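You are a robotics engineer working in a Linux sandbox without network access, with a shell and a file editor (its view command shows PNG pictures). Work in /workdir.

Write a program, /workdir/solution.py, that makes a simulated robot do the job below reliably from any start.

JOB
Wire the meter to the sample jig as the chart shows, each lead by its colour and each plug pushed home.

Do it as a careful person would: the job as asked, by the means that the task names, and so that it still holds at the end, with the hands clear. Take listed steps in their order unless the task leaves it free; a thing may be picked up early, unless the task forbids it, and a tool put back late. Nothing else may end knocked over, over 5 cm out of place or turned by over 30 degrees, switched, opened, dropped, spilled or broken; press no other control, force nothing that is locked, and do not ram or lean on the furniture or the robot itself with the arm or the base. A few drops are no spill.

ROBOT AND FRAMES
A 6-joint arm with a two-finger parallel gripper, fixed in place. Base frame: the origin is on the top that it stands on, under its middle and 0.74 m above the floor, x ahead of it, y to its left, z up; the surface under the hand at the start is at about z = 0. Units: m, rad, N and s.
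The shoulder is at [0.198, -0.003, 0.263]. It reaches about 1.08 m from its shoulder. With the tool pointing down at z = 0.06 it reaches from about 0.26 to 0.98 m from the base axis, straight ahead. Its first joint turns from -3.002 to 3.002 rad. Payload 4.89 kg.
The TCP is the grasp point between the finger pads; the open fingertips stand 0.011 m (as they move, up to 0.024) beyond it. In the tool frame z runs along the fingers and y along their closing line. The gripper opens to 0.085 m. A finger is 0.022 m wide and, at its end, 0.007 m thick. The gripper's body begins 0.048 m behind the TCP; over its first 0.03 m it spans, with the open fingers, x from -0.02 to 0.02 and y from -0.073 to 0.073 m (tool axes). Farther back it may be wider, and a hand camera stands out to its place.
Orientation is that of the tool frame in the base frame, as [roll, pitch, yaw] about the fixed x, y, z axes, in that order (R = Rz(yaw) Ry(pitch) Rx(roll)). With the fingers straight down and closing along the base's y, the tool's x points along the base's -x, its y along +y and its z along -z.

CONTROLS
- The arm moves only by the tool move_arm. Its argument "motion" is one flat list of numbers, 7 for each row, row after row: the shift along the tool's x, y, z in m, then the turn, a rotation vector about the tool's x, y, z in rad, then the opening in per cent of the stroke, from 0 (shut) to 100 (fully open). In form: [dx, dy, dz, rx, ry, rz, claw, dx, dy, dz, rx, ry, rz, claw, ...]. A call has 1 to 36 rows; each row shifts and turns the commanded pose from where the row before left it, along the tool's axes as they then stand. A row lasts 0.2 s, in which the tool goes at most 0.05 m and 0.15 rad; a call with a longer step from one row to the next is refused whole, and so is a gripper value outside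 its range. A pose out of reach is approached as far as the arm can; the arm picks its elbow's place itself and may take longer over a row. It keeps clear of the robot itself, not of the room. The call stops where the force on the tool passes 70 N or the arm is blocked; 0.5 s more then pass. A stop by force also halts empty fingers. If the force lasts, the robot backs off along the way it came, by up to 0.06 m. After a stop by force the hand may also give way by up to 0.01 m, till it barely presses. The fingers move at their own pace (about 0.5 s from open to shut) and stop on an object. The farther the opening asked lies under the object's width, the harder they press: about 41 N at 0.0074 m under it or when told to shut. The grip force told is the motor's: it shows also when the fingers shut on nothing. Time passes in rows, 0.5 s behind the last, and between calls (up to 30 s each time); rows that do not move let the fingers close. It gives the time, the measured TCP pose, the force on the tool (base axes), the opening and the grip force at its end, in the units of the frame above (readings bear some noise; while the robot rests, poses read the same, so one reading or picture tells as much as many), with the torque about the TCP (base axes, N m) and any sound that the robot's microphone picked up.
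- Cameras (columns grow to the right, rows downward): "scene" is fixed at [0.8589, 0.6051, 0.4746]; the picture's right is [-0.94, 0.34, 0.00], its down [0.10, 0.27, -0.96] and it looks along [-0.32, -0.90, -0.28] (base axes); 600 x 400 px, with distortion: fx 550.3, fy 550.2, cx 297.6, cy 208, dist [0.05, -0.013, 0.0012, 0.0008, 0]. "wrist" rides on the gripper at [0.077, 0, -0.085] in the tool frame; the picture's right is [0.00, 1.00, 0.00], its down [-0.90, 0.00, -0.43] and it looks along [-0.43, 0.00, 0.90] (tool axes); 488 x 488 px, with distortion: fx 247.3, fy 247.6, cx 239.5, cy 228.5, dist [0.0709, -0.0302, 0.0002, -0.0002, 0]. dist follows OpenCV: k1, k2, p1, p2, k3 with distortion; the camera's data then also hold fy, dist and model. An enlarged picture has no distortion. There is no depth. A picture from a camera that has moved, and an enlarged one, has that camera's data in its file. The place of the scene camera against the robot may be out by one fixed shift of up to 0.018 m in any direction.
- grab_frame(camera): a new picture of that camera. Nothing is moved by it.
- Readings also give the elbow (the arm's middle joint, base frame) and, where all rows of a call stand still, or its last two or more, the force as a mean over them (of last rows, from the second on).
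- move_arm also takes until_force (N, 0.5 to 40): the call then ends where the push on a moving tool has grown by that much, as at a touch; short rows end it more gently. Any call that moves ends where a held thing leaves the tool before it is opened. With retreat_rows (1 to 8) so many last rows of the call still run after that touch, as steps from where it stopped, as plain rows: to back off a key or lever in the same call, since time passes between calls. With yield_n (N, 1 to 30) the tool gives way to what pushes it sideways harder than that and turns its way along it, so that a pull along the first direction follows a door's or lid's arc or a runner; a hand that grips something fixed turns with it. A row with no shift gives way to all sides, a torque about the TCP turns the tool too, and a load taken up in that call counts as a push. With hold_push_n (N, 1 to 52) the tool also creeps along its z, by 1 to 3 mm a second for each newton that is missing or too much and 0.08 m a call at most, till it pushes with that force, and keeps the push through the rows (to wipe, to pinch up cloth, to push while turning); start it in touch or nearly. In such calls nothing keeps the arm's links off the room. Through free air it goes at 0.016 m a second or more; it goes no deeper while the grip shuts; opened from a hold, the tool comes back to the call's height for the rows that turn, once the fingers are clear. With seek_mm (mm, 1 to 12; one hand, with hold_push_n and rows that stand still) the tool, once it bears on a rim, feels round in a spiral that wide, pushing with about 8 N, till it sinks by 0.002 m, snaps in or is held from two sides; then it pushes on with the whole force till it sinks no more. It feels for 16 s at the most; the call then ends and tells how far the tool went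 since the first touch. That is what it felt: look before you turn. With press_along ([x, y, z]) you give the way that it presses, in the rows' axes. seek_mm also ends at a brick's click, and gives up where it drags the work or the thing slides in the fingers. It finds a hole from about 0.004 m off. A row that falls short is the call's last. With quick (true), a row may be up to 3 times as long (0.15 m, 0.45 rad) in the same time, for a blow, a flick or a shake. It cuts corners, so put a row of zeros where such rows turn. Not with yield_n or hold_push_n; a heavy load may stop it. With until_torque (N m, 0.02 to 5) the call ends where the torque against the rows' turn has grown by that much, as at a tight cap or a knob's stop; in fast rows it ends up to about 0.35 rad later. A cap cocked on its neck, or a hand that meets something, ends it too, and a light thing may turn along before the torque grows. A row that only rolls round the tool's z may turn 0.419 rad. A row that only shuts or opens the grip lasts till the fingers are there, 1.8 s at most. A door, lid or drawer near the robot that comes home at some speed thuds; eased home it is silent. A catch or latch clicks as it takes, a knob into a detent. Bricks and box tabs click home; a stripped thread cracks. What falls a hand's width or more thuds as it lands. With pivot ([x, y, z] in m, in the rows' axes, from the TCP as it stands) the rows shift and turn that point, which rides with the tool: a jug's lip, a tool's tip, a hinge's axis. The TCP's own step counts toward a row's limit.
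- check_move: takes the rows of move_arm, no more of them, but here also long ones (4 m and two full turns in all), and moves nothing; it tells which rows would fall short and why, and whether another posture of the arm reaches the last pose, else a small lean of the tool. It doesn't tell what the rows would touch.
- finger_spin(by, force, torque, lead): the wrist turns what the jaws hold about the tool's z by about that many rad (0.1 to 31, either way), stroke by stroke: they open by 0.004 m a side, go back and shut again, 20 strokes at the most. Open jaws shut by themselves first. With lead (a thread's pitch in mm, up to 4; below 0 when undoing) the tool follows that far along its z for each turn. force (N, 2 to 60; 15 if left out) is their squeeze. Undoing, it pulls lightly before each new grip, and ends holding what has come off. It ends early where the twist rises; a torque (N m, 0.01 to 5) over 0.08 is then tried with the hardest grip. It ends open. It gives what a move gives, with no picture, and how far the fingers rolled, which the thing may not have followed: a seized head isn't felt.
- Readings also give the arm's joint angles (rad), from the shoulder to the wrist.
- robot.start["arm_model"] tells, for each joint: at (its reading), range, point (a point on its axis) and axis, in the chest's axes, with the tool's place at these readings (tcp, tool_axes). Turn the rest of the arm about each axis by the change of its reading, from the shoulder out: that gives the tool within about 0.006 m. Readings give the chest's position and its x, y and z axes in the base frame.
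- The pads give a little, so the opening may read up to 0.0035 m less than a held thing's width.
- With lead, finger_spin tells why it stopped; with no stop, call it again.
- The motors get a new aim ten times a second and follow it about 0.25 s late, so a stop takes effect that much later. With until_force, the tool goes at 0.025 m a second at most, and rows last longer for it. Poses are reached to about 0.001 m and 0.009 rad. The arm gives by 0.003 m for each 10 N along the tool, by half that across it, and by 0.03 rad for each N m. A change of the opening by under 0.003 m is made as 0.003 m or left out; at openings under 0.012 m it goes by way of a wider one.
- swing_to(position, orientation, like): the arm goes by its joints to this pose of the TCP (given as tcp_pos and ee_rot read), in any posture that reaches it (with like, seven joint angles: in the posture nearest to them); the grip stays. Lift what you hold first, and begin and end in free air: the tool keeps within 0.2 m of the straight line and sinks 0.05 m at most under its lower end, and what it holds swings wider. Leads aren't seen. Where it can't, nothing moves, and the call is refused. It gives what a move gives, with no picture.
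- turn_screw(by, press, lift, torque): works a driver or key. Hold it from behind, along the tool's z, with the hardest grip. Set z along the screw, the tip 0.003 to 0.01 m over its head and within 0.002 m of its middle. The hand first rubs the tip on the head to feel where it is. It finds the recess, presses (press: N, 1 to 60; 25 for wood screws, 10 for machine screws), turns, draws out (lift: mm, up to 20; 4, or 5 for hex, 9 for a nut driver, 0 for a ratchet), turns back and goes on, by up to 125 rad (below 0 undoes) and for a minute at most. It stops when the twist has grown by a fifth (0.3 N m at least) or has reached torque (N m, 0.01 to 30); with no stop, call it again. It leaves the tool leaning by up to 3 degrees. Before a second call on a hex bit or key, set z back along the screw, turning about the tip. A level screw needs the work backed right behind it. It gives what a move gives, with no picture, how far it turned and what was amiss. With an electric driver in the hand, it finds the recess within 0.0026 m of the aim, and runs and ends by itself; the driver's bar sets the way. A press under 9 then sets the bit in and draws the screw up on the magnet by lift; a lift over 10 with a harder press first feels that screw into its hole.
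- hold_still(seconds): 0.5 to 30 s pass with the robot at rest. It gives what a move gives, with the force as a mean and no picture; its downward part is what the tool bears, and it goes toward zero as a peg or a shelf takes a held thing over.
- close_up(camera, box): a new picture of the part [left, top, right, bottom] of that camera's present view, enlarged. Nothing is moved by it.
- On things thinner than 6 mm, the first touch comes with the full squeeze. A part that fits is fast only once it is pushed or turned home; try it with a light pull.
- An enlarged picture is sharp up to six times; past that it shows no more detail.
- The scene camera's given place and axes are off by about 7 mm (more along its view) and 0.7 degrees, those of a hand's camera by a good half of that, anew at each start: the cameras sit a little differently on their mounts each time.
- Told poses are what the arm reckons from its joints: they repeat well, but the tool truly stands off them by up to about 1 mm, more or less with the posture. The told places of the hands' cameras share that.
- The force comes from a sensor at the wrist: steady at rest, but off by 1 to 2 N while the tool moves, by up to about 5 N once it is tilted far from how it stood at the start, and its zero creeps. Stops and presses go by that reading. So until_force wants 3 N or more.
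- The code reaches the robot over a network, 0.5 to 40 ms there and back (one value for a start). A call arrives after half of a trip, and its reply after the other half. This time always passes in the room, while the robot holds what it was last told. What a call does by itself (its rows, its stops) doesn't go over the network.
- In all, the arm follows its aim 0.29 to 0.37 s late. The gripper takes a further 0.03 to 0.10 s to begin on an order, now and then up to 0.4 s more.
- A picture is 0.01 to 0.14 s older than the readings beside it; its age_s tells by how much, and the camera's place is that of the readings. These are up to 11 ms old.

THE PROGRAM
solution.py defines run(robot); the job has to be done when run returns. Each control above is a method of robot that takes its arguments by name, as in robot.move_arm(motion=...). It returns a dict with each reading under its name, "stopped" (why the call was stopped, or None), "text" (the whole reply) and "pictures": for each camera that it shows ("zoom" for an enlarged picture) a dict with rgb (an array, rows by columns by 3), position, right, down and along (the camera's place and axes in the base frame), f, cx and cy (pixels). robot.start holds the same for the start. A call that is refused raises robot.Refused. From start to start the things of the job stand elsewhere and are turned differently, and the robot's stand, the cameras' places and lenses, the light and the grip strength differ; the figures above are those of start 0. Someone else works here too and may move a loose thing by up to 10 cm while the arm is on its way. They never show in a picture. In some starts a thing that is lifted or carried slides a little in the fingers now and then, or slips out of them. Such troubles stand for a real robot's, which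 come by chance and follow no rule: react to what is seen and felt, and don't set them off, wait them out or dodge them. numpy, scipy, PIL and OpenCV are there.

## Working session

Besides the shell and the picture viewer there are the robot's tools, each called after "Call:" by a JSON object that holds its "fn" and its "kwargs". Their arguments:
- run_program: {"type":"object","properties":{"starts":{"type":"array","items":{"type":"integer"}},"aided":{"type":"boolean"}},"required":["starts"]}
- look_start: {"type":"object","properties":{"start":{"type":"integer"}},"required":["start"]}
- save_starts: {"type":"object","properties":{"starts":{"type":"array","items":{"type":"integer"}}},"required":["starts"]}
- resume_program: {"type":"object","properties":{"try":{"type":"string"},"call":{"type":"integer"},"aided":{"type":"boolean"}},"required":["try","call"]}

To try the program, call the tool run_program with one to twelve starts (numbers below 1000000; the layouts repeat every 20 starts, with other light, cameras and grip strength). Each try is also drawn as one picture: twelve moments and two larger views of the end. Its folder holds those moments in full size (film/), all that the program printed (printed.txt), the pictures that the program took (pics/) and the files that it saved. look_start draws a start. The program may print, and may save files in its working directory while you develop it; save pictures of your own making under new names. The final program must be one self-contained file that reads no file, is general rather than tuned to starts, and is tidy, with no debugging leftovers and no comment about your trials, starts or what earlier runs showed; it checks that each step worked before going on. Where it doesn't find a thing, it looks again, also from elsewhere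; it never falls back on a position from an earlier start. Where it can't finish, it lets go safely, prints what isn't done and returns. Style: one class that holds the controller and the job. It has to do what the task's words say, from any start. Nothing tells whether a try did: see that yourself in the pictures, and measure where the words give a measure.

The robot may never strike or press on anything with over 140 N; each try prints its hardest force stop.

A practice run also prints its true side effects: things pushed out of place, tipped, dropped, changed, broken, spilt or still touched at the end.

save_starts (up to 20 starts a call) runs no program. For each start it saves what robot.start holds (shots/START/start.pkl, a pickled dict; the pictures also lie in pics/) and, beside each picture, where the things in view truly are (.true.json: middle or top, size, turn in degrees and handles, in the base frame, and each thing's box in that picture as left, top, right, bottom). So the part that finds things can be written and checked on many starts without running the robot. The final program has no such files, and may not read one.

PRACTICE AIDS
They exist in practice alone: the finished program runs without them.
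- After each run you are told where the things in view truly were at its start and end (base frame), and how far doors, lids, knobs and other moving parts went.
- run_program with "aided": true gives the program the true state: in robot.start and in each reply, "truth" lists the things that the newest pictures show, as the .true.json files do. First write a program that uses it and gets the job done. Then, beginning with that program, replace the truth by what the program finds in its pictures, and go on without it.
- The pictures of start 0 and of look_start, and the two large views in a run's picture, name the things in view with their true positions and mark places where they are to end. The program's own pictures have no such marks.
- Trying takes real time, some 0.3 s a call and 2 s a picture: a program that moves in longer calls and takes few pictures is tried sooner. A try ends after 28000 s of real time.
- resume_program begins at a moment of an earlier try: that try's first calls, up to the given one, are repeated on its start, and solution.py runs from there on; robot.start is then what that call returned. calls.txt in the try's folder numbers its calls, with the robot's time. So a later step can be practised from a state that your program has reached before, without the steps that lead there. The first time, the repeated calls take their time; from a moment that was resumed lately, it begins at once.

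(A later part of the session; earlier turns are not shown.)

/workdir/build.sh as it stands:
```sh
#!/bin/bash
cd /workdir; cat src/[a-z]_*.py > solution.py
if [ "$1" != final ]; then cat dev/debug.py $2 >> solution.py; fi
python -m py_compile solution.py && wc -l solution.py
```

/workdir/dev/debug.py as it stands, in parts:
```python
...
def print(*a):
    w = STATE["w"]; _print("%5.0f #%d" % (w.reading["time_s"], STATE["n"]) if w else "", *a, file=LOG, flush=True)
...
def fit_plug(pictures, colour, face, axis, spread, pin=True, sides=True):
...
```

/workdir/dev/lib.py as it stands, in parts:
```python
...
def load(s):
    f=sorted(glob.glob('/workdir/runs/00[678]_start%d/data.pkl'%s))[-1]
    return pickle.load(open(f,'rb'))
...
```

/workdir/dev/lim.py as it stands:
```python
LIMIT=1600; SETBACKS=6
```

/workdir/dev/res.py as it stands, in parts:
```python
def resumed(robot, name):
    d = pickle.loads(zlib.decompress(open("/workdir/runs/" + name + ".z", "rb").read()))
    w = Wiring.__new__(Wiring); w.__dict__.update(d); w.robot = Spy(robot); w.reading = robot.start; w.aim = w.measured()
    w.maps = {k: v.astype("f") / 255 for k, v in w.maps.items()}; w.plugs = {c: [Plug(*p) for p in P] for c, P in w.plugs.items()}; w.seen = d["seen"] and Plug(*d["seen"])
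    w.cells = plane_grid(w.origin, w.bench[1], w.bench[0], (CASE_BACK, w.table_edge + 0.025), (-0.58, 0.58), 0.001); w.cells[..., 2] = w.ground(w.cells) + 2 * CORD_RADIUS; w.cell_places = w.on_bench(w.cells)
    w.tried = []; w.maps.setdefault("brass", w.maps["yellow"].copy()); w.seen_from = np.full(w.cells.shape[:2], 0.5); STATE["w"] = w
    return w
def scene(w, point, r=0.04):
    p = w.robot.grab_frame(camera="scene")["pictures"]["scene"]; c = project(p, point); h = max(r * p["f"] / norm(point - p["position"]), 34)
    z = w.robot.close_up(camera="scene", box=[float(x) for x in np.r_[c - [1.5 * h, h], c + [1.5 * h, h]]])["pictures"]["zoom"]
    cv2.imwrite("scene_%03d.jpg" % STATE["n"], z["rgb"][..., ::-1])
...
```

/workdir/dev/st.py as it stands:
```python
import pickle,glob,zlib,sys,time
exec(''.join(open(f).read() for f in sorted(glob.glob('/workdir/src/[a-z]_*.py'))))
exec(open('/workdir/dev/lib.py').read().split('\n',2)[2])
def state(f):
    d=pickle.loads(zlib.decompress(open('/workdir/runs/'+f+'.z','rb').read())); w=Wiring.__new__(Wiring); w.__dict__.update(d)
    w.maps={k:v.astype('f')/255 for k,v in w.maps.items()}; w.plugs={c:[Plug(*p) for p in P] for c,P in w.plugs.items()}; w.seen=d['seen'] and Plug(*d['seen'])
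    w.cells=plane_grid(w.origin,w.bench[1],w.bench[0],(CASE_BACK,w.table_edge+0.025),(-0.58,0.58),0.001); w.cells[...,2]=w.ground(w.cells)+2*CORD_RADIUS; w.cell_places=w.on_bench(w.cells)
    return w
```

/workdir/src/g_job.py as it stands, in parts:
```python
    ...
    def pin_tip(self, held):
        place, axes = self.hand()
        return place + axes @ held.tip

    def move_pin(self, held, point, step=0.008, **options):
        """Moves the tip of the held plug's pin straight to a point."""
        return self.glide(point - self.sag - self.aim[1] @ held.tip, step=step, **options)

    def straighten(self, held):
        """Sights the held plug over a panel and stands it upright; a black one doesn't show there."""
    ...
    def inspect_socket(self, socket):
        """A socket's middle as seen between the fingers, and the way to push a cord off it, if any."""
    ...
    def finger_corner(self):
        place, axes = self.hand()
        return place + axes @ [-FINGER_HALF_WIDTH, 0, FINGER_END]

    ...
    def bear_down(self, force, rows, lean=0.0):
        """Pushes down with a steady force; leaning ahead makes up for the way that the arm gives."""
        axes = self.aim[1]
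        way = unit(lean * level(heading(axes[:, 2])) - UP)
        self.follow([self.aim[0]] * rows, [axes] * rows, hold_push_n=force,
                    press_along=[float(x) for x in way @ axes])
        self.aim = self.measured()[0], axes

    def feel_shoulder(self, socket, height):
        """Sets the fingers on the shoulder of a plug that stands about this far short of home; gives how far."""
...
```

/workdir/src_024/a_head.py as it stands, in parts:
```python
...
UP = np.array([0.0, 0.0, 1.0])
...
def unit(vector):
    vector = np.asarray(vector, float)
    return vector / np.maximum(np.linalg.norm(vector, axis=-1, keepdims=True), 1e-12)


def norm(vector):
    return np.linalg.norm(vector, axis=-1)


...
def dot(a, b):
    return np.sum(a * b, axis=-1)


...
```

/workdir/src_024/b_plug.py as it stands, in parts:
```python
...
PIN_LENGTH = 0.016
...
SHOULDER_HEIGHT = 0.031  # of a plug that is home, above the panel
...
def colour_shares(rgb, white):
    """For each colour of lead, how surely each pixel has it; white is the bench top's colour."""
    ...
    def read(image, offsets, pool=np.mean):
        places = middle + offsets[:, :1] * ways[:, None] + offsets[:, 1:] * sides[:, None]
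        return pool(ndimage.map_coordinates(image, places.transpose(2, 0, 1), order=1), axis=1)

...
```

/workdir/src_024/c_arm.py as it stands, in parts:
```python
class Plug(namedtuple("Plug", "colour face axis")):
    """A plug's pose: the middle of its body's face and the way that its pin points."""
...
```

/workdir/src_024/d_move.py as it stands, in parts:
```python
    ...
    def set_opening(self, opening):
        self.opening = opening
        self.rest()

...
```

```bash
cd /workdir && python - <<'EOF'
import glob,re
for f in sorted(glob.glob('runs/024_start*/log.txt')):
    L=[l for l in open(f) if ' press ' in l]
    out=[]
    for a,b in zip(L[1::3],L[2::3]):
        x=float(a.split()[5]); y=float(b.split()[5]); out.append('%.1f/%.1f%s'%(y,y-x,'' if 'True' in b else 'N'))
    print(f[14:16],*out)
EOF
grep -E "^ *[0-9]+ #(4[5-9][0-9]|5[0-3][0-9]) " runs/024_start42/log.txt | cut -c1-150;echo; grep -E "^ *[0-9]+ #(39[0-9]|4[0-4][0-9]|4[89][0-9]|5[01][0-9]) " runs/024_start52/log.txt | cut -c1-150; echo;  grep -E "^ *[0-9]+ #(1[0-9][0-9]|2[0-1][0-9]) " runs/024_start53/log.txt | cut -c1-150
```

```text
42 -1.2/0.0 -0.7/-0.1 -0.9/-0.1 -0.6/0.0 -0.5/0.0 -0.7/0.1 -0.1/0.0 -1.4/-0.2 -0.8/-0.1 -1.1/0.1
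43 0.1/-0.1 -0.1/0.0 0.4/-0.1 -0.2/0.1 -0.2/0.0 0.9/-0.1 0.6/0.0 0.0/0.0 -0.2/0.0 0.8/0.0
45 -0.0/0.3 0.1/0.3 -0.2/0.1 -0.0/0.2 -0.1/0.1 0.1/0.1 0.1/0.3 -0.0/0.1 0.1/0.0 0.3/0.4
46 0.7/0.1 0.0/0.1 0.4/0.1 0.4/0.2 0.6/0.2 0.7/0.2 0.5/0.1 0.7/0.1 0.3/0.1 0.4/0.1
48 -0.7/0.0 -0.3/0.0 -0.9/0.0 -0.8/0.1 -0.4/0.0 -0.2/0.0 -0.9/0.1 -0.6/0.1 -1.0/-0.1 -1.0/0.1
49 -0.2/0.2 0.0/0.1 -0.1/-0.1 -1.1/0.1 -0.7/0.0 -0.8/0.0 -0.3/0.1 -0.3/-0.2 -0.2/0.0 1.9/2.0 -1.0/0.1
50 0.0/0.1 -0.2/-0.2 -0.0/0.3 -0.7/0.1 -0.2/0.1 -0.4/0.3 -0.6/-0.3 -0.4/0.0 -0.6/0.1 -0.1/0.2
52 -0.2/0.1 0.0/0.1 -0.2/0.2 -0.4/0.0 -0.3/0.0 -0.2/-0.1 2.6/1.3 8.4/2.2 -0.7/0.3 -0.7/0.1 -0.5/0.0
53 -0.7/-0.4 -1.2/0.0 -0.4/0.1 -0.7/-0.1 -0.7/0.0 -1.6/-0.4 -0.8/0.0 -0.5/0.0 -1.0/-0.4 -0.1/0.0
54 0.1/0.0 2.3/0.1 8.0/0.1 -0.8/-0.1 0.5/0.1 0.6/0.0 1.1/0.1 -1.0/0.1 0.5/-0.1 -0.9/-0.1 1.8/0.1
55 -0.6/0.1 -0.1/-0.1 -0.5/0.4 -0.7/0.0 -0.2/0.1 -0.6/0.1 -0.1/0.3 -1.8/0.3 9.4/1.0 -0.7/0.1 -0.5/0.1
57 -0.3/0.3 -0.5/0.1 2.7/3.6 1.5/1.7 -0.5/-0.2 -0.8/0.2 -0.4/0.3 -0.8/0.0 -0.5/0.0 -0.6/0.1 3.0/1.5N 2.9/1.3N -0.4/0.0
  651 #455 survey {'bla': (1, 0), 'gre': (2, 0)}
  651 #455 next_plug (black([-45  65   6] h0 p0), 9) 
  658 #461 measure black([-45  67   6] h3 p0) m0.41
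  658 #461 > shift_plug (black([-45  67   6] h3 p0), grip(c1.00 [-60  66  32] o37.0)) 
  658 #461 free_place black([-45 125   6] h0 p0) 
  671 #467 take 0.03 
  671 #467 in_hand held(black f=[ -0.  -16.   27.6] tilt=140.7) 
  671 #468 !! ['stopped in row 3: the held thing left the tool; the commanded pose is now the measured one']
  672 #468 Setback: the black plug slipped out.
  700 #486 survey {'bla': (1, 0), 'gre': (2, 0)}
  700 #486 next_plug (black([-46  67   6] h-4 p0), 9) 
  708 #492 measure black([-47  67   6] h-6 p0) m0.56
  708 #492 > shift_plug (black([-47  67   6] h-6 p0), grip(c1.00 [-62  69  32] o37.0)) 
  708 #492 free_place black([-39 125   6] h0 p0) 
  720 #498 take 0.03 
  720 #498 in_hand held(black f=[  0.7 -16.1  26.9] tilt=167.9) 
  722 #499 > lay_down (held(black f=[  0.7 -16.1  26.9] tilt=167.9), black([-39 125   6] h0 p0)) 
  722 #500 !! ['stopped in row 4: the held thing left the tool; the commanded pose is now the measured one']
  723 #500 Setback: the arm was stopped on its way.
  751 #518 survey {'bla': (1, 0), 'gre': (2, 0)}
  751 #518 next_plug (black([-56 132   6] h10 p0), 9) 
  758 #524 measure black([-56 133   6] h11 p0) m0.63
  758 #524 > plug_in (black([-56 133   6] h11 p0), grip(c0.00 [-83 127  27] o19.5)) {'socket': 9}
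  768 #530 take 0.0128 
  768 #530 in_hand held(black f=[-10.9  -0.   33.5] tilt=55.1) 
  775 #534 sight_held held(black f=[-10.3  -0.4  35.7] tilt=55.8) m0.78
  778 #537 ring 9 None

  552 #397 survey {'bla': (2, 0), 'gre': (2, 1)}
  552 #397 next_plug (black([190  57   6] h-4 p0), None) 
  559 #403 measure black([196  54   6] h-6 p0) m0.48
  559 #403 > shift_plug (black([196  54   6] h-6 p0), grip(c1.00 [181  62  32] o37.0)) 
  559 #403 free_place black([204 115   6] h0 p0) 
  571 #409 take 0.0296 
  571 #409 in_hand held(black f=[ -5.5 -15.1  27. ] tilt=155.8) 
  571 #410 !! ['stopped in row 3: the held thing left the tool; the commanded pose is now the measured one']
  572 #410 Setback: the black plug slipped out.
  599 #428 survey {'bla': (2, 0), 'gre': (2, 1)}
  599 #428 next_plug (green([257  66   6] h-4 p0), 7) 
  607 #434 measure green([258  67   6] h-4 p0) m0.72
  607 #434 > shift_plug (green([258  67   6] h-4 p0), grip(c1.00 [243  68  32] o37.0)) 
  607 #434 free_place green([266 115   6] h0 p0) 
  619 #440 take 0.03 
  619 #440 in_hand held(green f=[  0.4 -14.7  26.5] tilt=-128.1) 
  621 #441 > lay_down (held(green f=[  0.4 -14.7  26.5] tilt=-128.1), green([266 115   6] h0 p0)) 
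  679 #480 ring 4 None
  679 #481 sight_held held(green f=[-10.    1.2  33.5] tilt=56.6) m0.63
  686 #485 enter 10 9.3 [0.4 0.2 0. ] False
  690 #489 touch 0.004 0.0088 8.9 [3.8, -2.8, 1.3]
  693 #491 press 32 0.0064 6.4 [5.3, -2.5, 30.1] False
  695 #492 press 50 0.0072 1.3 [10.8, 0.4, 47.7] True
  697 #493 press 3 0.0072 2.6 [7.5, -4.8, 5.9] True
  702 #498 touch 0.004 0.01 11.1 [4.0, -2.7, 1.2]
  705 #500 press 32 0.0028 9.4 [2.4, -1.9, 31.2] True
  707 #501 press 50 0.0028 6.2 [1.0, 1.4, 49.4] True
  709 #502 press 3 0.0024 8.4 [3.4, -3.0, 2.5] True
  715 #507 touch 0.004 0.0092 8.5 [3.6, -2.7, 1.4]
  719 #511 in_hand held(green f=[-30.8   0.   36.7] tilt=56.0) 
  721 #512 pull 0.006 [7.2, -5.3, -11.1] -0.0034091730277386045
  726 #516 Setback: the green plug sticks fast but may be short of home.

  134 #100 survey {'red': (2, 0), 'yel': (2, 0), 'blu': (2, 0), 'bla': (1, 0), 'gre': (2, 1)}
  134 #100 next_plug (black([206  94   6] h-4 p0), 9) 
  142 #106 measure black([204  95   6] h-4 p0) m0.54
  142 #106 > shift_plug (black([204  95   6] h-4 p0), grip(c0.70 [189  97  28] o19.5)) 
  142 #106 free_place black([204 115   6] h0 p0) 
  152 #112 take 0.0127 
  152 #112 in_hand held(black f=[-14.5  -0.   22.8] tilt=90.1) 
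  154 #113 > lay_down (held(black f=[-14.5  -0.   22.8] tilt=90.1), black([204 115   6] h0 p0)) 
  182 #133 survey {'red': (2, 0), 'yel': (2, 0), 'blu': (2, 0), 'bla': (1, 0), 'gre': (2, 1)}
  182 #133 next_plug (black([203 114   6] h0 p0), 9) 
  192 #139 measure black([203 114   6] h-1 p0) m0.61
  192 #139 > plug_in (black([203 114   6] h-1 p0), grip(c0.00 [175 115  27] o19.5)) {'socket': 9}
  202 #145 take 0.0127 
  202 #145 in_hand held(black f=[-10.9   0.   32.3] tilt=54.5) 
  208 #149 sight_held held(black f=[-9.2 -2.2 31.6] tilt=54.3) m0.61
  211 #152 ring 9 None
  216 #155 enter 10 -1.4 [0. 0. 0.] False
  222 #160 sight_held held(black f=[-8.6 -2.6 31.2] tilt=54.0) m0.59
  225 #163 ring 9 None
  240 #172 enter 10 -2.3 [0. 0. 0.] False
  246 #177 sight_held held(black f=[-8.8 -2.7 30.6] tilt=55.5) m0.58
  249 #180 ring 9 None
  264 #189 enter 10 -2.3 [0. 0. 0.] False
  271 #194 sight_held held(black f=[-9.6 -3.  29.1] tilt=59.1) m0.59
  274 #197 ring 9 None
  288 #206 enter 10 -3.0 [0. 0. 0.] False
  292 #208 free_place black([296 120   6] h0 p0) 
  292 #208 > lay_down (held(black f=[-9.6 -3.  29.1] tilt=59.1), black([296 120   6] h0 p0)) 
  303 #212 Setback: the black plug didn't go in.
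```

```bash
cd /workdir && grep -E " ring " runs/024_start57/log.txt; ls runs/024_start57/ring_* runs/024_start53/ring_*; cat dev/mo.py; python dev/mo.py /tmp/m.jpg 4 runs/024_start57/ring_1[5-7]*.jpg runs/024_start57/ring_57*.jpg runs/024_start57/ring_6*.jpg $(ls runs/024_start53/ring_* | sed -n 2,6p)
```

```text
   84 #63 ring 6 None
  156 #115 ring 1 None
  231 #167 ring 2 None
  314 #228 ring 8 None
  384 #277 ring 0 None
  457 #329 ring 5 None
  529 #381 ring 3 [-0.4 -0.9]
  608 #437 ring 9 None
  732 #520 ring 4 None
  804 #572 ring 7 None
  909 #649 ring 7 [-0.1 -1. ]
runs/024_start53/ring_063.jpg
runs/024_start53/ring_152.jpg
runs/024_start53/ring_163.jpg
runs/024_start53/ring_180.jpg
runs/024_start53/ring_197.jpg
runs/024_start53/ring_249.jpg
runs/024_start53/ring_299.jpg
runs/024_start53/ring_351.jpg
runs/024_start53/ring_403.jpg
runs/024_start53/ring_455.jpg
runs/024_start53/ring_507.jpg
runs/024_start53/ring_559.jpg
runs/024_start53/ring_685.jpg
runs/024_start53/ring_737.jpg
runs/024_start57/ring_063.jpg
runs/024_start57/ring_115.jpg
runs/024_start57/ring_167.jpg
runs/024_start57/ring_228.jpg
runs/024_start57/ring_277.jpg
runs/024_start57/ring_329.jpg
runs/024_start57/ring_381.jpg
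runs/024_start57/ring_437.jpg
runs/024_start57/ring_520.jpg
runs/024_start57/ring_572.jpg
runs/024_start57/ring_649.jpg
import sys,cv2,numpy as np
out,n=sys.argv[1],int(sys.argv[2]); fs=sys.argv[3:]
ims=[cv2.imread(f) for f in fs]
h=max(i.shape[0] for i in ims); w=max(i.shape[1] for i in ims)
L=[]
for f,i in zip(fs,ims):
    c=np.zeros((h,w,3),np.uint8); c[:i.shape[0],:i.shape[1]]=i
    cv2.putText(c,f.split('/')[-1][:-4],(4,16),0,0.5,(255,0,255),1); L.append(c)
while len(L)%n: L.append(np.zeros((h,w,3),np.uint8))
cv2.imwrite(out,np.vstack([np.hstack(L[k:k+n]) for k in range(0,len(L),n)]))
```

View /tmp/m.jpg

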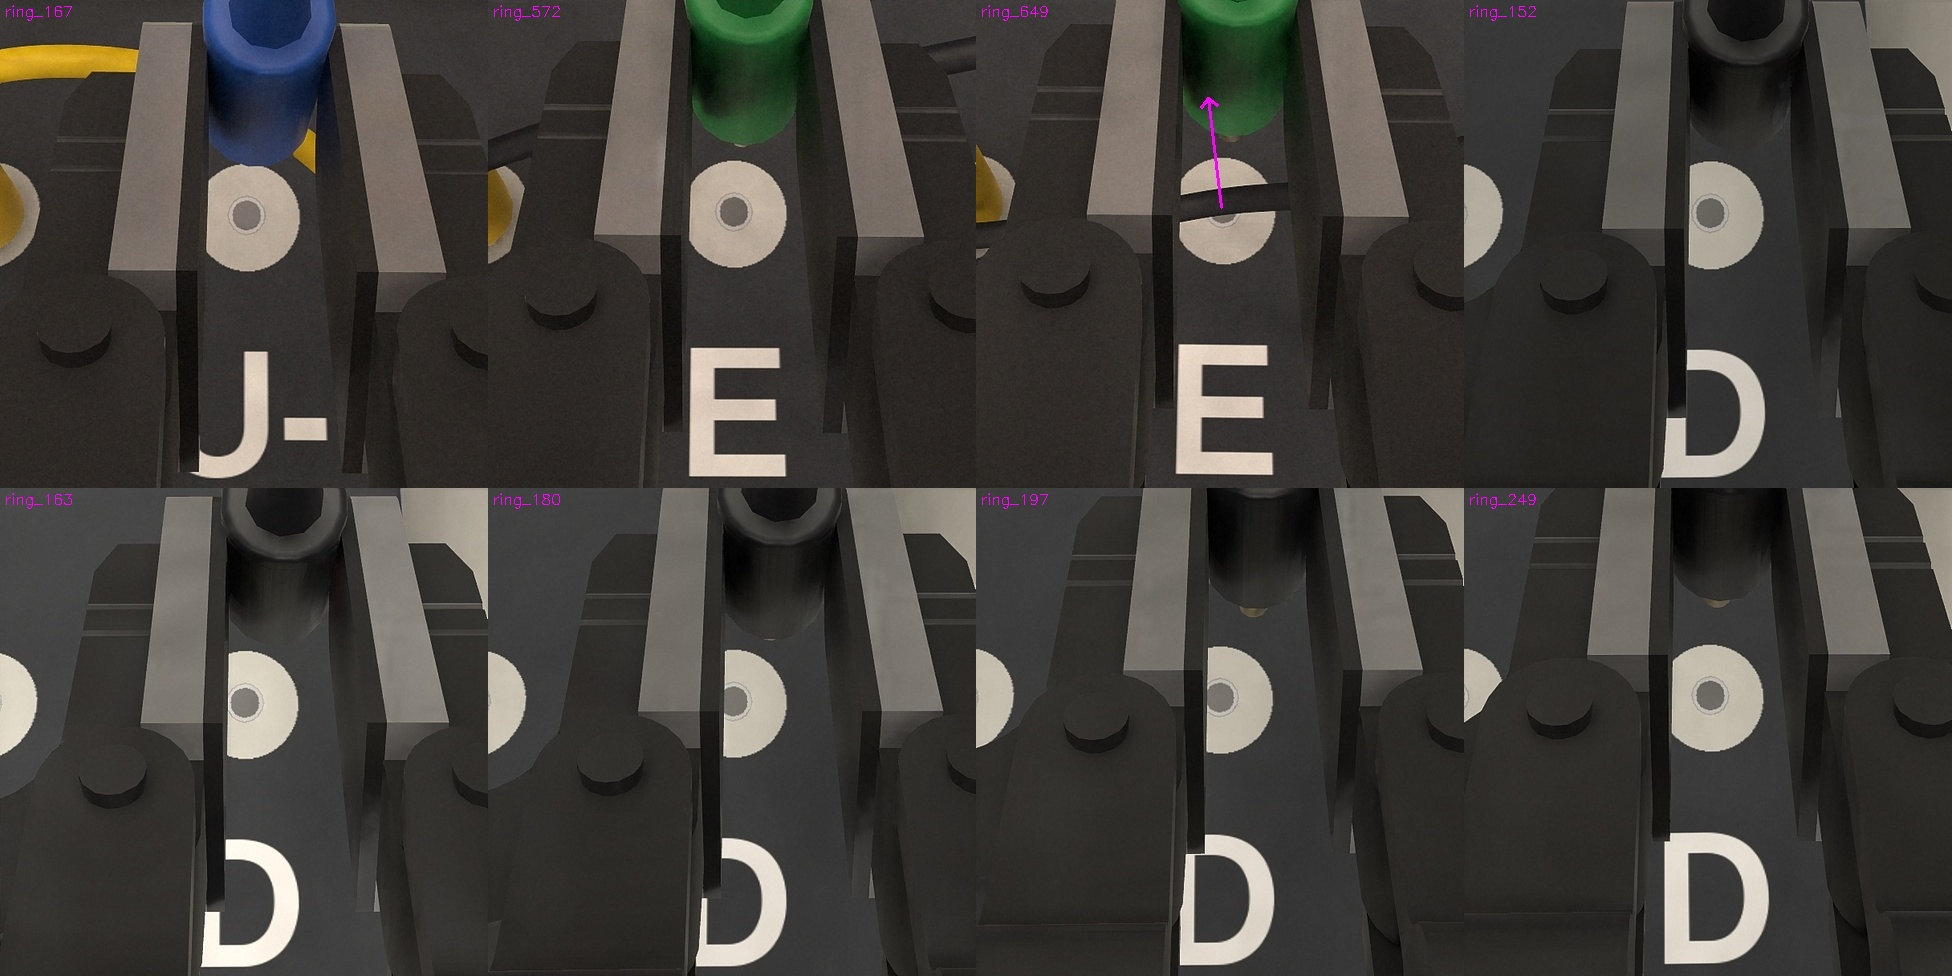

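```bash
cd /workdir && grep -E "^ *[0-9]+ #(15[4-9]|16[0-9]|17[0-2]|559|56[0-9]|57[0-7]) " runs/024_start57/log.txt | cut -c1-150; cat > dev/x5.py <<'EOF'
def experiment(robot):
    late = robot.start["time_s"] > 500
    w = resumed(robot, "024_start57/state_559" if late else "024_start57/state_154"); w.opening = 0.0
    socket = 7 if late else 2; colour = "green" if late else "blue"
    t = np.radians(55); held = Plug(colour, np.array([-0.0105, 0.0, 0.034]), np.array([-np.sin(t), 0, np.cos(t)]))
    middle, way = w.inspect_socket(socket)
    scene(w, middle + 0.025 * UP, 0.06)
    held = w.straighten(held)
    w.move_pin(held, np.r_[middle[:2], w.pin_tip(held)[2]])
    for h in (0.03, 0.015, 0.003):
        w.move_pin(held, middle + h * UP); scene(w, middle + 0.025 * UP, 0.06); w.inspect_socket(socket)
    w.move_pin(held, middle - 0.02 * UP, step=0.0015, until_force=10); scene(w, middle + 0.025 * UP, 0.06)
    depth = middle[2] - w.pin_tip(held)[2]
    w.feel_shoulder(socket, PIN_LENGTH - depth); scene(w, middle + 0.025 * UP, 0.06)
    w.set_opening(0.0)
    for force in (32, 50, 3):
        w.bear_down(force, 6, 0.2); print("press", force, (w.finger_corner()[2] - middle[2] - SHOULDER_HEIGHT) * 1000, w.reading["wrist_force"]); scene(w, middle + 0.025 * UP, 0.06)
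EOF
./build.sh dev "dev/lim.py dev/res.py dev/x5.py"; python dev/mo.py /tmp/m.jpg 3 runs/024_start53/fit_149*.jpg runs/024_start53/fit_160*.jpg runs/024_start53/fit_246*.jpg
```

```text
  212 #154 measure blue([-391  124    6] h-177 p0) m0.71
  212 #154 > plug_in (blue([-391  124    6] h-177 p0), grip(c0.00 [-363  125   27] o19.5)) {'socket': 2}
  222 #160 take 0.0128 
  222 #160 in_hand held(blue f=[-11.3   0.   32.8] tilt=55.3) 
  228 #164 sight_held held(blue f=[-10.5  -0.1  34.6] tilt=53.4) m0.70
  231 #167 ring 2 None
  231 #168 sight_held held(blue f=[-10.6  -0.5  34.6] tilt=54.3) m0.72
  238 #172 enter 10 12.1 [0.7 0.3 0. ] False
  783 #559 measure green([305 139   6] h5 p0) m0.71
  783 #559 > plug_in (green([305 139   6] h5 p0), grip(c0.00 [277 137  27] o19.5)) {'socket': 7}
  794 #565 take 0.0128 
  794 #565 in_hand held(green f=[-11.1   0.   32.7] tilt=55.0) 
  800 #569 sight_held held(green f=[-10.9   0.4  33. ] tilt=56.0) m0.74
  804 #572 ring 7 None
  804 #573 sight_held held(green f=[-10.8   0.3  32.7] tilt=56.6) m0.74
  810 #577 enter 10 10.7 [0.4 0.3 0. ] False
1671 solution.py
```

Call:
{"fn": "resume_program", "kwargs": {"try": "024_start57", "call": 166}}

```text
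start 57: the program ran to its end; ended at 251 s after 37 calls; force stops 0; side effects: rt blue lead a is still touched; rt yellow lead is still touched; picture: runs/025_start57/film.png
truly, at the start (base frame, m): red lead middle [0.607, -0.478, 0.003]; red plug middle [0.615, -0.746, 0.007], turned -7.0 degrees; red plug middle [0.599, -0.21, 0.007], turned -114.0 degrees; yellow lead middle [0.553, -0.276, 0.003]; yellow plug middle [0.549, -0.544, 0.006], turned -1.0 degrees; yellow plug middle [0.555, -0.008, 0.006], turned 180.0 degrees; blue lead middle [0.518, -0.462, 0.003]; blue plug middle [0.504, -0.729, 0.006], turned -3.0 degrees; blue plug middle [0.531, -0.194, 0.006], turned 178.0 degrees; black lead middle [0.454, -0.427, 0.003]; black plug middle [0.412, -0.692, 0.006], turned -18.0 degrees; black plug middle [0.489, -0.162, 0.006], turned 171.0 degrees; green lead middle [0.48, -0.33, 0.003]; green plug middle [0.446, -0.596, 0.007], turned -180.0 degrees; green plug middle [0.515, -0.064, 0.007], turned -154.0 degrees
truly, at the end (base frame, m): red lead middle [0.607, -0.478, 0.003]; red plug middle [0.615, -0.746, 0.007], turned -9.0 degrees; red plug middle [0.599, -0.21, 0.007], turned -116.0 degrees; yellow lead middle [0.392, -0.391, 0.06]; yellow plug middle [0.38, -0.545, 0.062], turned 136.0 degrees; yellow plug middle [0.38, -0.245, 0.062], turned 11.0 degrees; blue lead middle [0.435, -0.379, 0.054]; blue plug middle [0.38, -0.5, 0.062], turned 172.0 degrees; blue plug middle [0.534, -0.177, 0.007], turned 174.0 degrees; black lead middle [0.454, -0.428, 0.003]; black plug middle [0.413, -0.692, 0.007], turned 176.0 degrees; black plug middle [0.489, -0.162, 0.007], turned 176.0 degrees; green lead middle [0.48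, -0.33, 0.003]; green plug middle [0.446, -0.596, 0.007], turned 180.0 degrees; green plug middle [0.515, -0.064, 0.007], turned -161.0 degrees; wiring chart middle [0.024, -0.435, 0.133], turned 86.0 degrees
```

View /tmp/m.jpg

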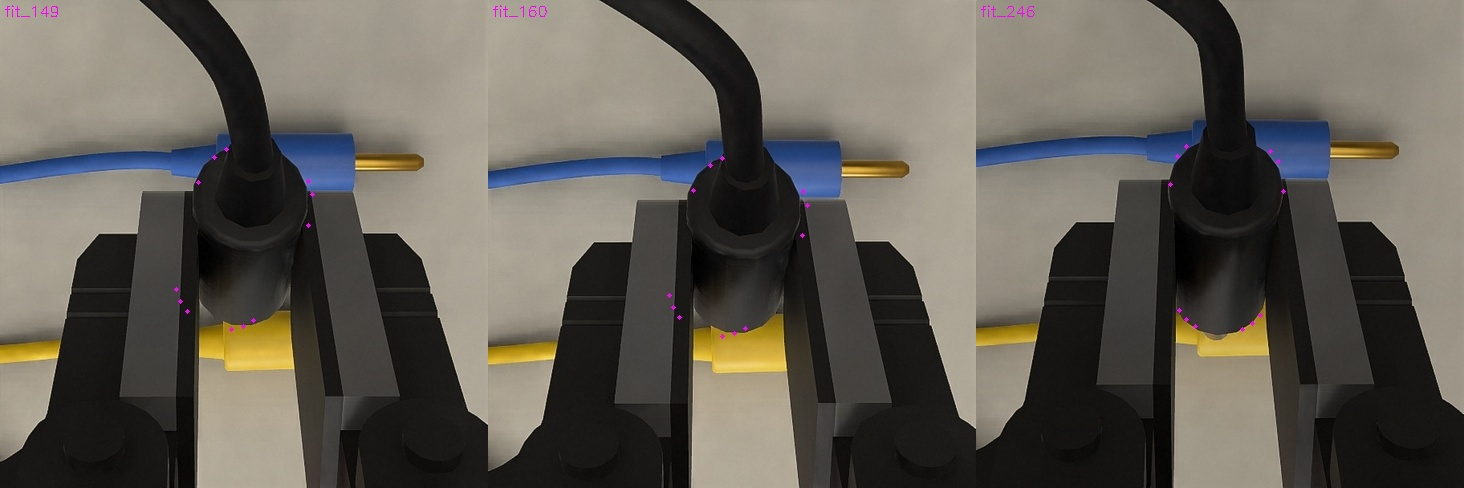

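```bash
cd /workdir && cat runs/025_start57/log.txt | cut -c1-150; python dev/mo.py /tmp/m.jpg 3 runs/025_start57/scene_*.jpg; python dev/mo.py /tmp/m2.jpg 4 runs/025_start57/ring_*.jpg; python - <<'EOF'
import glob,re,numpy as np
for f in sorted(glob.glob('runs/02[14]_start*/log.txt')):
    Y={}
    for l in open(f):
        m=re.search(r'sight_held held\((\w+) f=\[(.*?)\]',l)
        if m: Y.setdefault(m[1]=='black',[]).append(float(m[2].split()[1]))
    print(f[5:16],'%.1f..%.1f med %.1f'%(min(Y[False]),max(Y[False]),np.median(Y[False])),Y[True])
EOF
```

```text
  231 #1 ring 2 None
  231 #4 sight_held held(blue f=[-10.6  -0.4  34.5] tilt=54.2) m0.70
  234 #10 ring 2 [ 0.1 -1. ]
  235 #14 ring 2 [ 0.2 -1. ]
  236 #18 ring 2 [ 0.5 -0.8]
  245 #25 touch 0.004 0.0097 4.2 [-0.1, -0.8, 2.8]
  248 #29 press 32 -0.6521559922037651 [1.1, 1.1, 31.3]
  249 #32 press 50 -1.044902731962019 [3.5, 4.1, 50.8]
  251 #35 press 3 -0.8971818900876255 [2.2, -2.5, 2.9]
021_start20 -0.7..0.3 med -0.4 [-0.5, -0.3]
021_start21 0.2..1.4 med 0.4 [0.8, 0.3]
021_start22 0.1..0.8 med 0.5 [0.6, 0.7]
021_start24 -0.5..0.2 med -0.3 [-0.4, -0.6]
021_start26 -0.7..-0.0 med -0.2 [-0.2, -0.4]
021_start27 -1.0..0.4 med -0.7 [-0.7, -0.7]
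021_start28 -0.6..0.2 med -0.3 [-0.1, -0.2]
021_start31 -0.7..-0.0 med -0.3 [-0.2, -0.1]
021_start32 0.0..0.6 med 0.3 [0.6, 0.6]
021_start36 0.7..1.3 med 0.9 [0.7, 0.9]
021_start38 -0.5..0.9 med -0.2 [-0.1, -0.1]
021_start39 -0.8..-0.0 med -0.3 [-0.3, -0.2]
024_start42 -0.7..0.3 med -0.1 [-0.6, -0.4]
024_start43 -1.9..-0.1 med -0.4 [-0.7, -0.8]
024_start45 0.4..1.1 med 0.8 [0.9, 0.9]
024_start46 -1.1..-0.2 med -0.7 [-0.6, -0.6, -0.7]
024_start48 0.1..0.8 med 0.5 [0.5, 0.8]
024_start49 -0.4..0.2 med -0.2 [-0.1, 0.1]
024_start50 -1.1..-0.2 med -0.7 [-0.6, -0.8]
024_start52 0.8..1.6 med 1.2 [0.8, 1.1]
024_start53 0.0..0.6 med 0.3 [0.2, -2.2, -2.6, -2.7, -3.0, 0.6]
024_start54 -1.3..0.6 med -0.3 [-0.2, -0.1]
024_start55 0.1..2.5 med 1.1 [1.1, 1.2, 1.3]
024_start57 -0.5..0.4 med 0.1 [0.4, 0.5]
```

View /tmp/m.jpg

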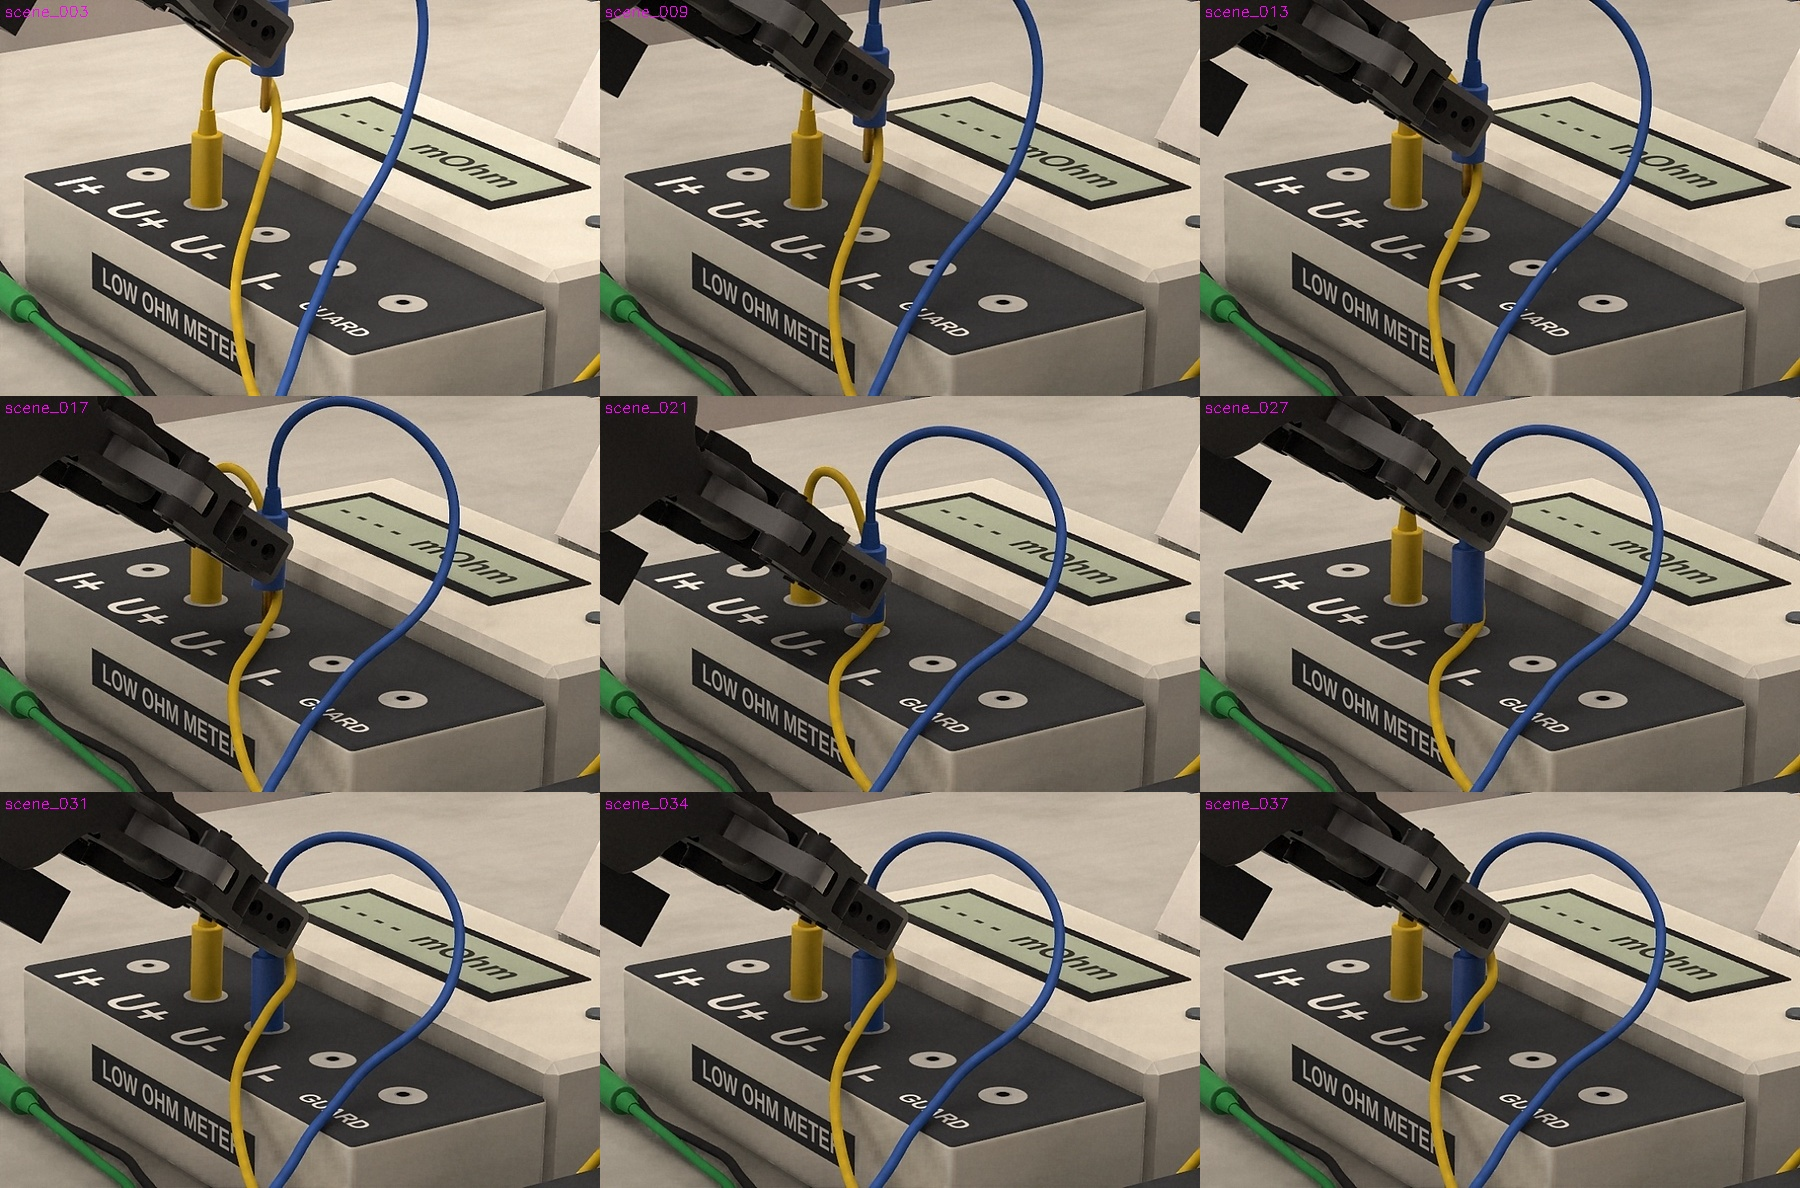

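```bash
cd /workdir && cat > dev/t14.py <<'EOF'
exec(open('/workdir/dev/st.py').read())
import os
from multiprocessing import Pool
def one(f):
    pics,colour,face,axis,spread,white,(place,axes),_=pickle.load(open(f,'rb'))
    pics=[dict(p,shares=colour_shares(p['rgb'],white)) for p in pics]
    out=[]
    F,A,m=fit_plug(pics,colour,face,axis,spread,False,False); out.append((((F+A*PIN_LENGTH-place)@axes)*1000,m))
    face=face-axes[:,1]*dot(face-place,axes[:,1]); axis=unit(axis-axes[:,1]*dot(axis,axes[:,1]))
    normal=np.cross(axis,axes[:,1])
    s=np.zeros((4,6)); s[:3,:3]=0.0008*axes[:,1],0.002*axis,0.004*normal; s[3,3:]=0.12*axes[:,1]
    F,A,m=fit_plug(pics,colour,face,axis,s,False,False); out.append((((F+A*PIN_LENGTH-place)@axes)*1000,m))
    return os.path.basename(f)[4:7],colour,out
with Pool(2) as P:
    for s in (53,43,55,54,52):
        R=P.map(one,sorted(glob.glob('/workdir/runs/024_start%d/fit_*.pkl'%s)))
        print(s)
        print(' old',*['%.1f%s'%(r[2][0][0][1],'k' if r[1]=='black' else '') for r in R])
        print(' new',*['%.1f%s'%(r[2][1][0][1],'k' if r[1]=='black' else '') for r in R])
        print(' dx ',*['%.1f'%(norm((r[2][1][0]-r[2][0][0])[[0,2]])) for r in R])
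        print(' m  ',*['%.2f'%(r[2][1][1]) for r in R])
EOF
time python dev/t14.py
```

```text
53
 old 0.3k -3.9k -4.4k -4.5k -4.9k 0.6k 0.0 0.2 0.3 0.5 -0.1 0.1 -0.2 0.1 -0.1 0.1 0.2 0.3 0.3 0.6 0.6 0.9 0.8
 new 0.3k 0.6k 0.3k 0.4k 0.2k 0.5k 0.1 0.3 0.2 0.3 0.2 0.3 0.1 0.3 0.2 0.3 0.2 0.4 0.4 0.3 0.4 0.3 0.4
 dx  1.8 3.0 1.9 1.8 1.3 0.3 0.0 0.1 0.1 0.3 0.1 0.6 0.2 0.5 0.2 0.2 0.2 0.2 0.0 0.1 0.0 0.2 0.2
 m   0.62 0.47 0.60 0.66 0.74 0.70 0.73 0.73 0.73 0.72 0.71 0.73 0.72 0.73 0.73 0.73 0.71 0.73 0.71 0.73 0.74 0.68 0.67
43
 old -0.7 -1.0 -2.7 -2.8 -0.8 -0.7 -0.4 -0.7 -0.4 -0.2 -0.2 -0.1 0.1 -0.8k -1.1k -0.0 0.1 -0.2 -0.4
 new -0.6 0.2 -0.6 -0.7 -0.4 -0.5 -0.4 -0.5 -0.5 -0.4 -0.4 -0.4 -0.4 -0.5k -0.7k -0.4 -0.3 -0.3 -0.4
 dx  0.1 0.4 0.7 0.4 0.1 0.1 0.1 0.1 0.3 0.1 0.2 0.0 0.1 0.3 0.3 0.1 0.2 0.0 0.1
 m   0.73 0.46 0.36 0.33 0.71 0.74 0.74 0.72 0.61 0.71 0.71 0.70 0.72 0.68 0.70 0.71 0.72 0.72 0.73
55
 old 1.2 0.8 0.8 0.9 0.7 0.6 0.7 0.7 1.7k 1.9k 1.6k 1.2 1.3 1.2 1.2 2.6 3.0 -0.2 3.0 3.5 3.3 1.5 1.4
 new 1.1 0.9 1.0 0.9 0.9 0.8 0.9 0.8 0.9k 1.0k 0.9k 0.9 1.1 0.8 0.9 1.4 1.3 0.3 1.3 1.1 1.3 1.2 1.1
 dx  0.1 0.5 0.2 0.2 0.2 0.3 0.3 0.3 1.5 1.4 0.4 0.4 0.0 0.5 0.2 0.3 0.2 0.7 0.2 0.4 0.1 0.1 0.1
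 m   0.69 0.69 0.70 0.73 0.70 0.67 0.69 0.72 0.55 0.46 0.57 0.69 0.73 0.69 0.58 0.48 0.51 0.48 0.49 0.38 0.53 0.71 0.72
54
 old -0.1 -0.4 -0.2 -0.4 -0.2 0.9 0.9 -2.0 -2.0 -2.1 -0.1 -0.8 -0.9 -0.5 -0.5 -0.3 -0.4k -0.2k -0.3 -0.2 -0.8 -0.2 -0.3 -0.2
 new -0.1 -0.2 -0.2 -0.2 -0.2 0.1 -0.1 -0.3 0.5 -0.4 -0.2 -0.4 -0.4 -0.2 -0.3 -0.2 -0.2k 0.0k -0.2 -0.3 -0.4 -0.1 -0.2 -0.2
 dx  0.1 0.1 0.4 0.1 0.0 0.1 0.3 1.5 8.7 0.6 0.1 0.7 0.0 0.1 0.1 0.0 1.7 0.5 0.2 0.1 0.6 0.3 0.2 0.2
 m   0.72 0.73 0.73 0.73 0.73 0.66 0.68 0.34 0.59 0.32 0.73 0.70 0.73 0.71 0.74 0.74 0.70 0.50 0.73 0.73 0.72 0.73 0.73 0.73
52
 old 1.4 1.3 0.6 0.7 1.1 1.5 0.7 0.7 0.7 1.3 1.2 0.7 1.2 1.2 0.5 1.4 1.8 0.7k 1.2k
 new 1.3 1.1 0.9 1.0 1.0 1.2 1.0 1.1 1.0 1.2 1.0 1.0 1.2 1.2 1.4 1.1 1.3 0.8k 1.1k
 dx  0.3 0.2 0.2 0.1 0.4 0.1 0.3 0.4 0.3 0.2 0.3 0.3 0.1 0.2 1.2 0.2 0.1 0.7 0.2
 m   0.72 0.73 0.70 0.72 0.73 0.73 0.71 0.71 0.71 0.71 0.63 0.66 0.68 0.72 0.60 0.71 0.72 0.76 0.86
real	0m7.908s
user	0m14.118s
sys	0m0.431s
```

```bash
cd /workdir && ls runs/024_start54/fit_*.pkl | sed -n 7,10p; grep -E "^ *[0-9]+ #(24[4-9]|25[0-9]|26[0-6]) " runs/024_start54/log.txt | cut -c1-150; python dev/mo.py /tmp/m.jpg 4 $(ls runs/024_start54/fit_*.pkl | sed -n 8,10p | sed s/pkl/jpg/) $(ls runs/024_start55/fit_*.pkl | sed -n 16,20p | sed s/pkl/jpg/)
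```

```text
runs/024_start54/fit_198.pkl
runs/024_start54/fit_246.pkl
runs/024_start54/fit_250.pkl
runs/024_start54/fit_258.pkl
  327 #246 sight_held held(green f=[-9.1 -1.2 35.8] tilt=52.3) m0.64
  330 #249 ring 4 [-1.   0.1]
  330 #250 sight_held held(green f=[-9.6 -1.3 35.6] tilt=53.8) m0.60
  341 #258 sight_held held(green f=[-9.6 -1.3 35.9] tilt=53.8) m0.69
  347 #262 enter 10 9.8 [0. 0. 0.] False
  352 #266 touch 0.004 0.0089 7.6 [1.6, -2.2, 1.5]
```

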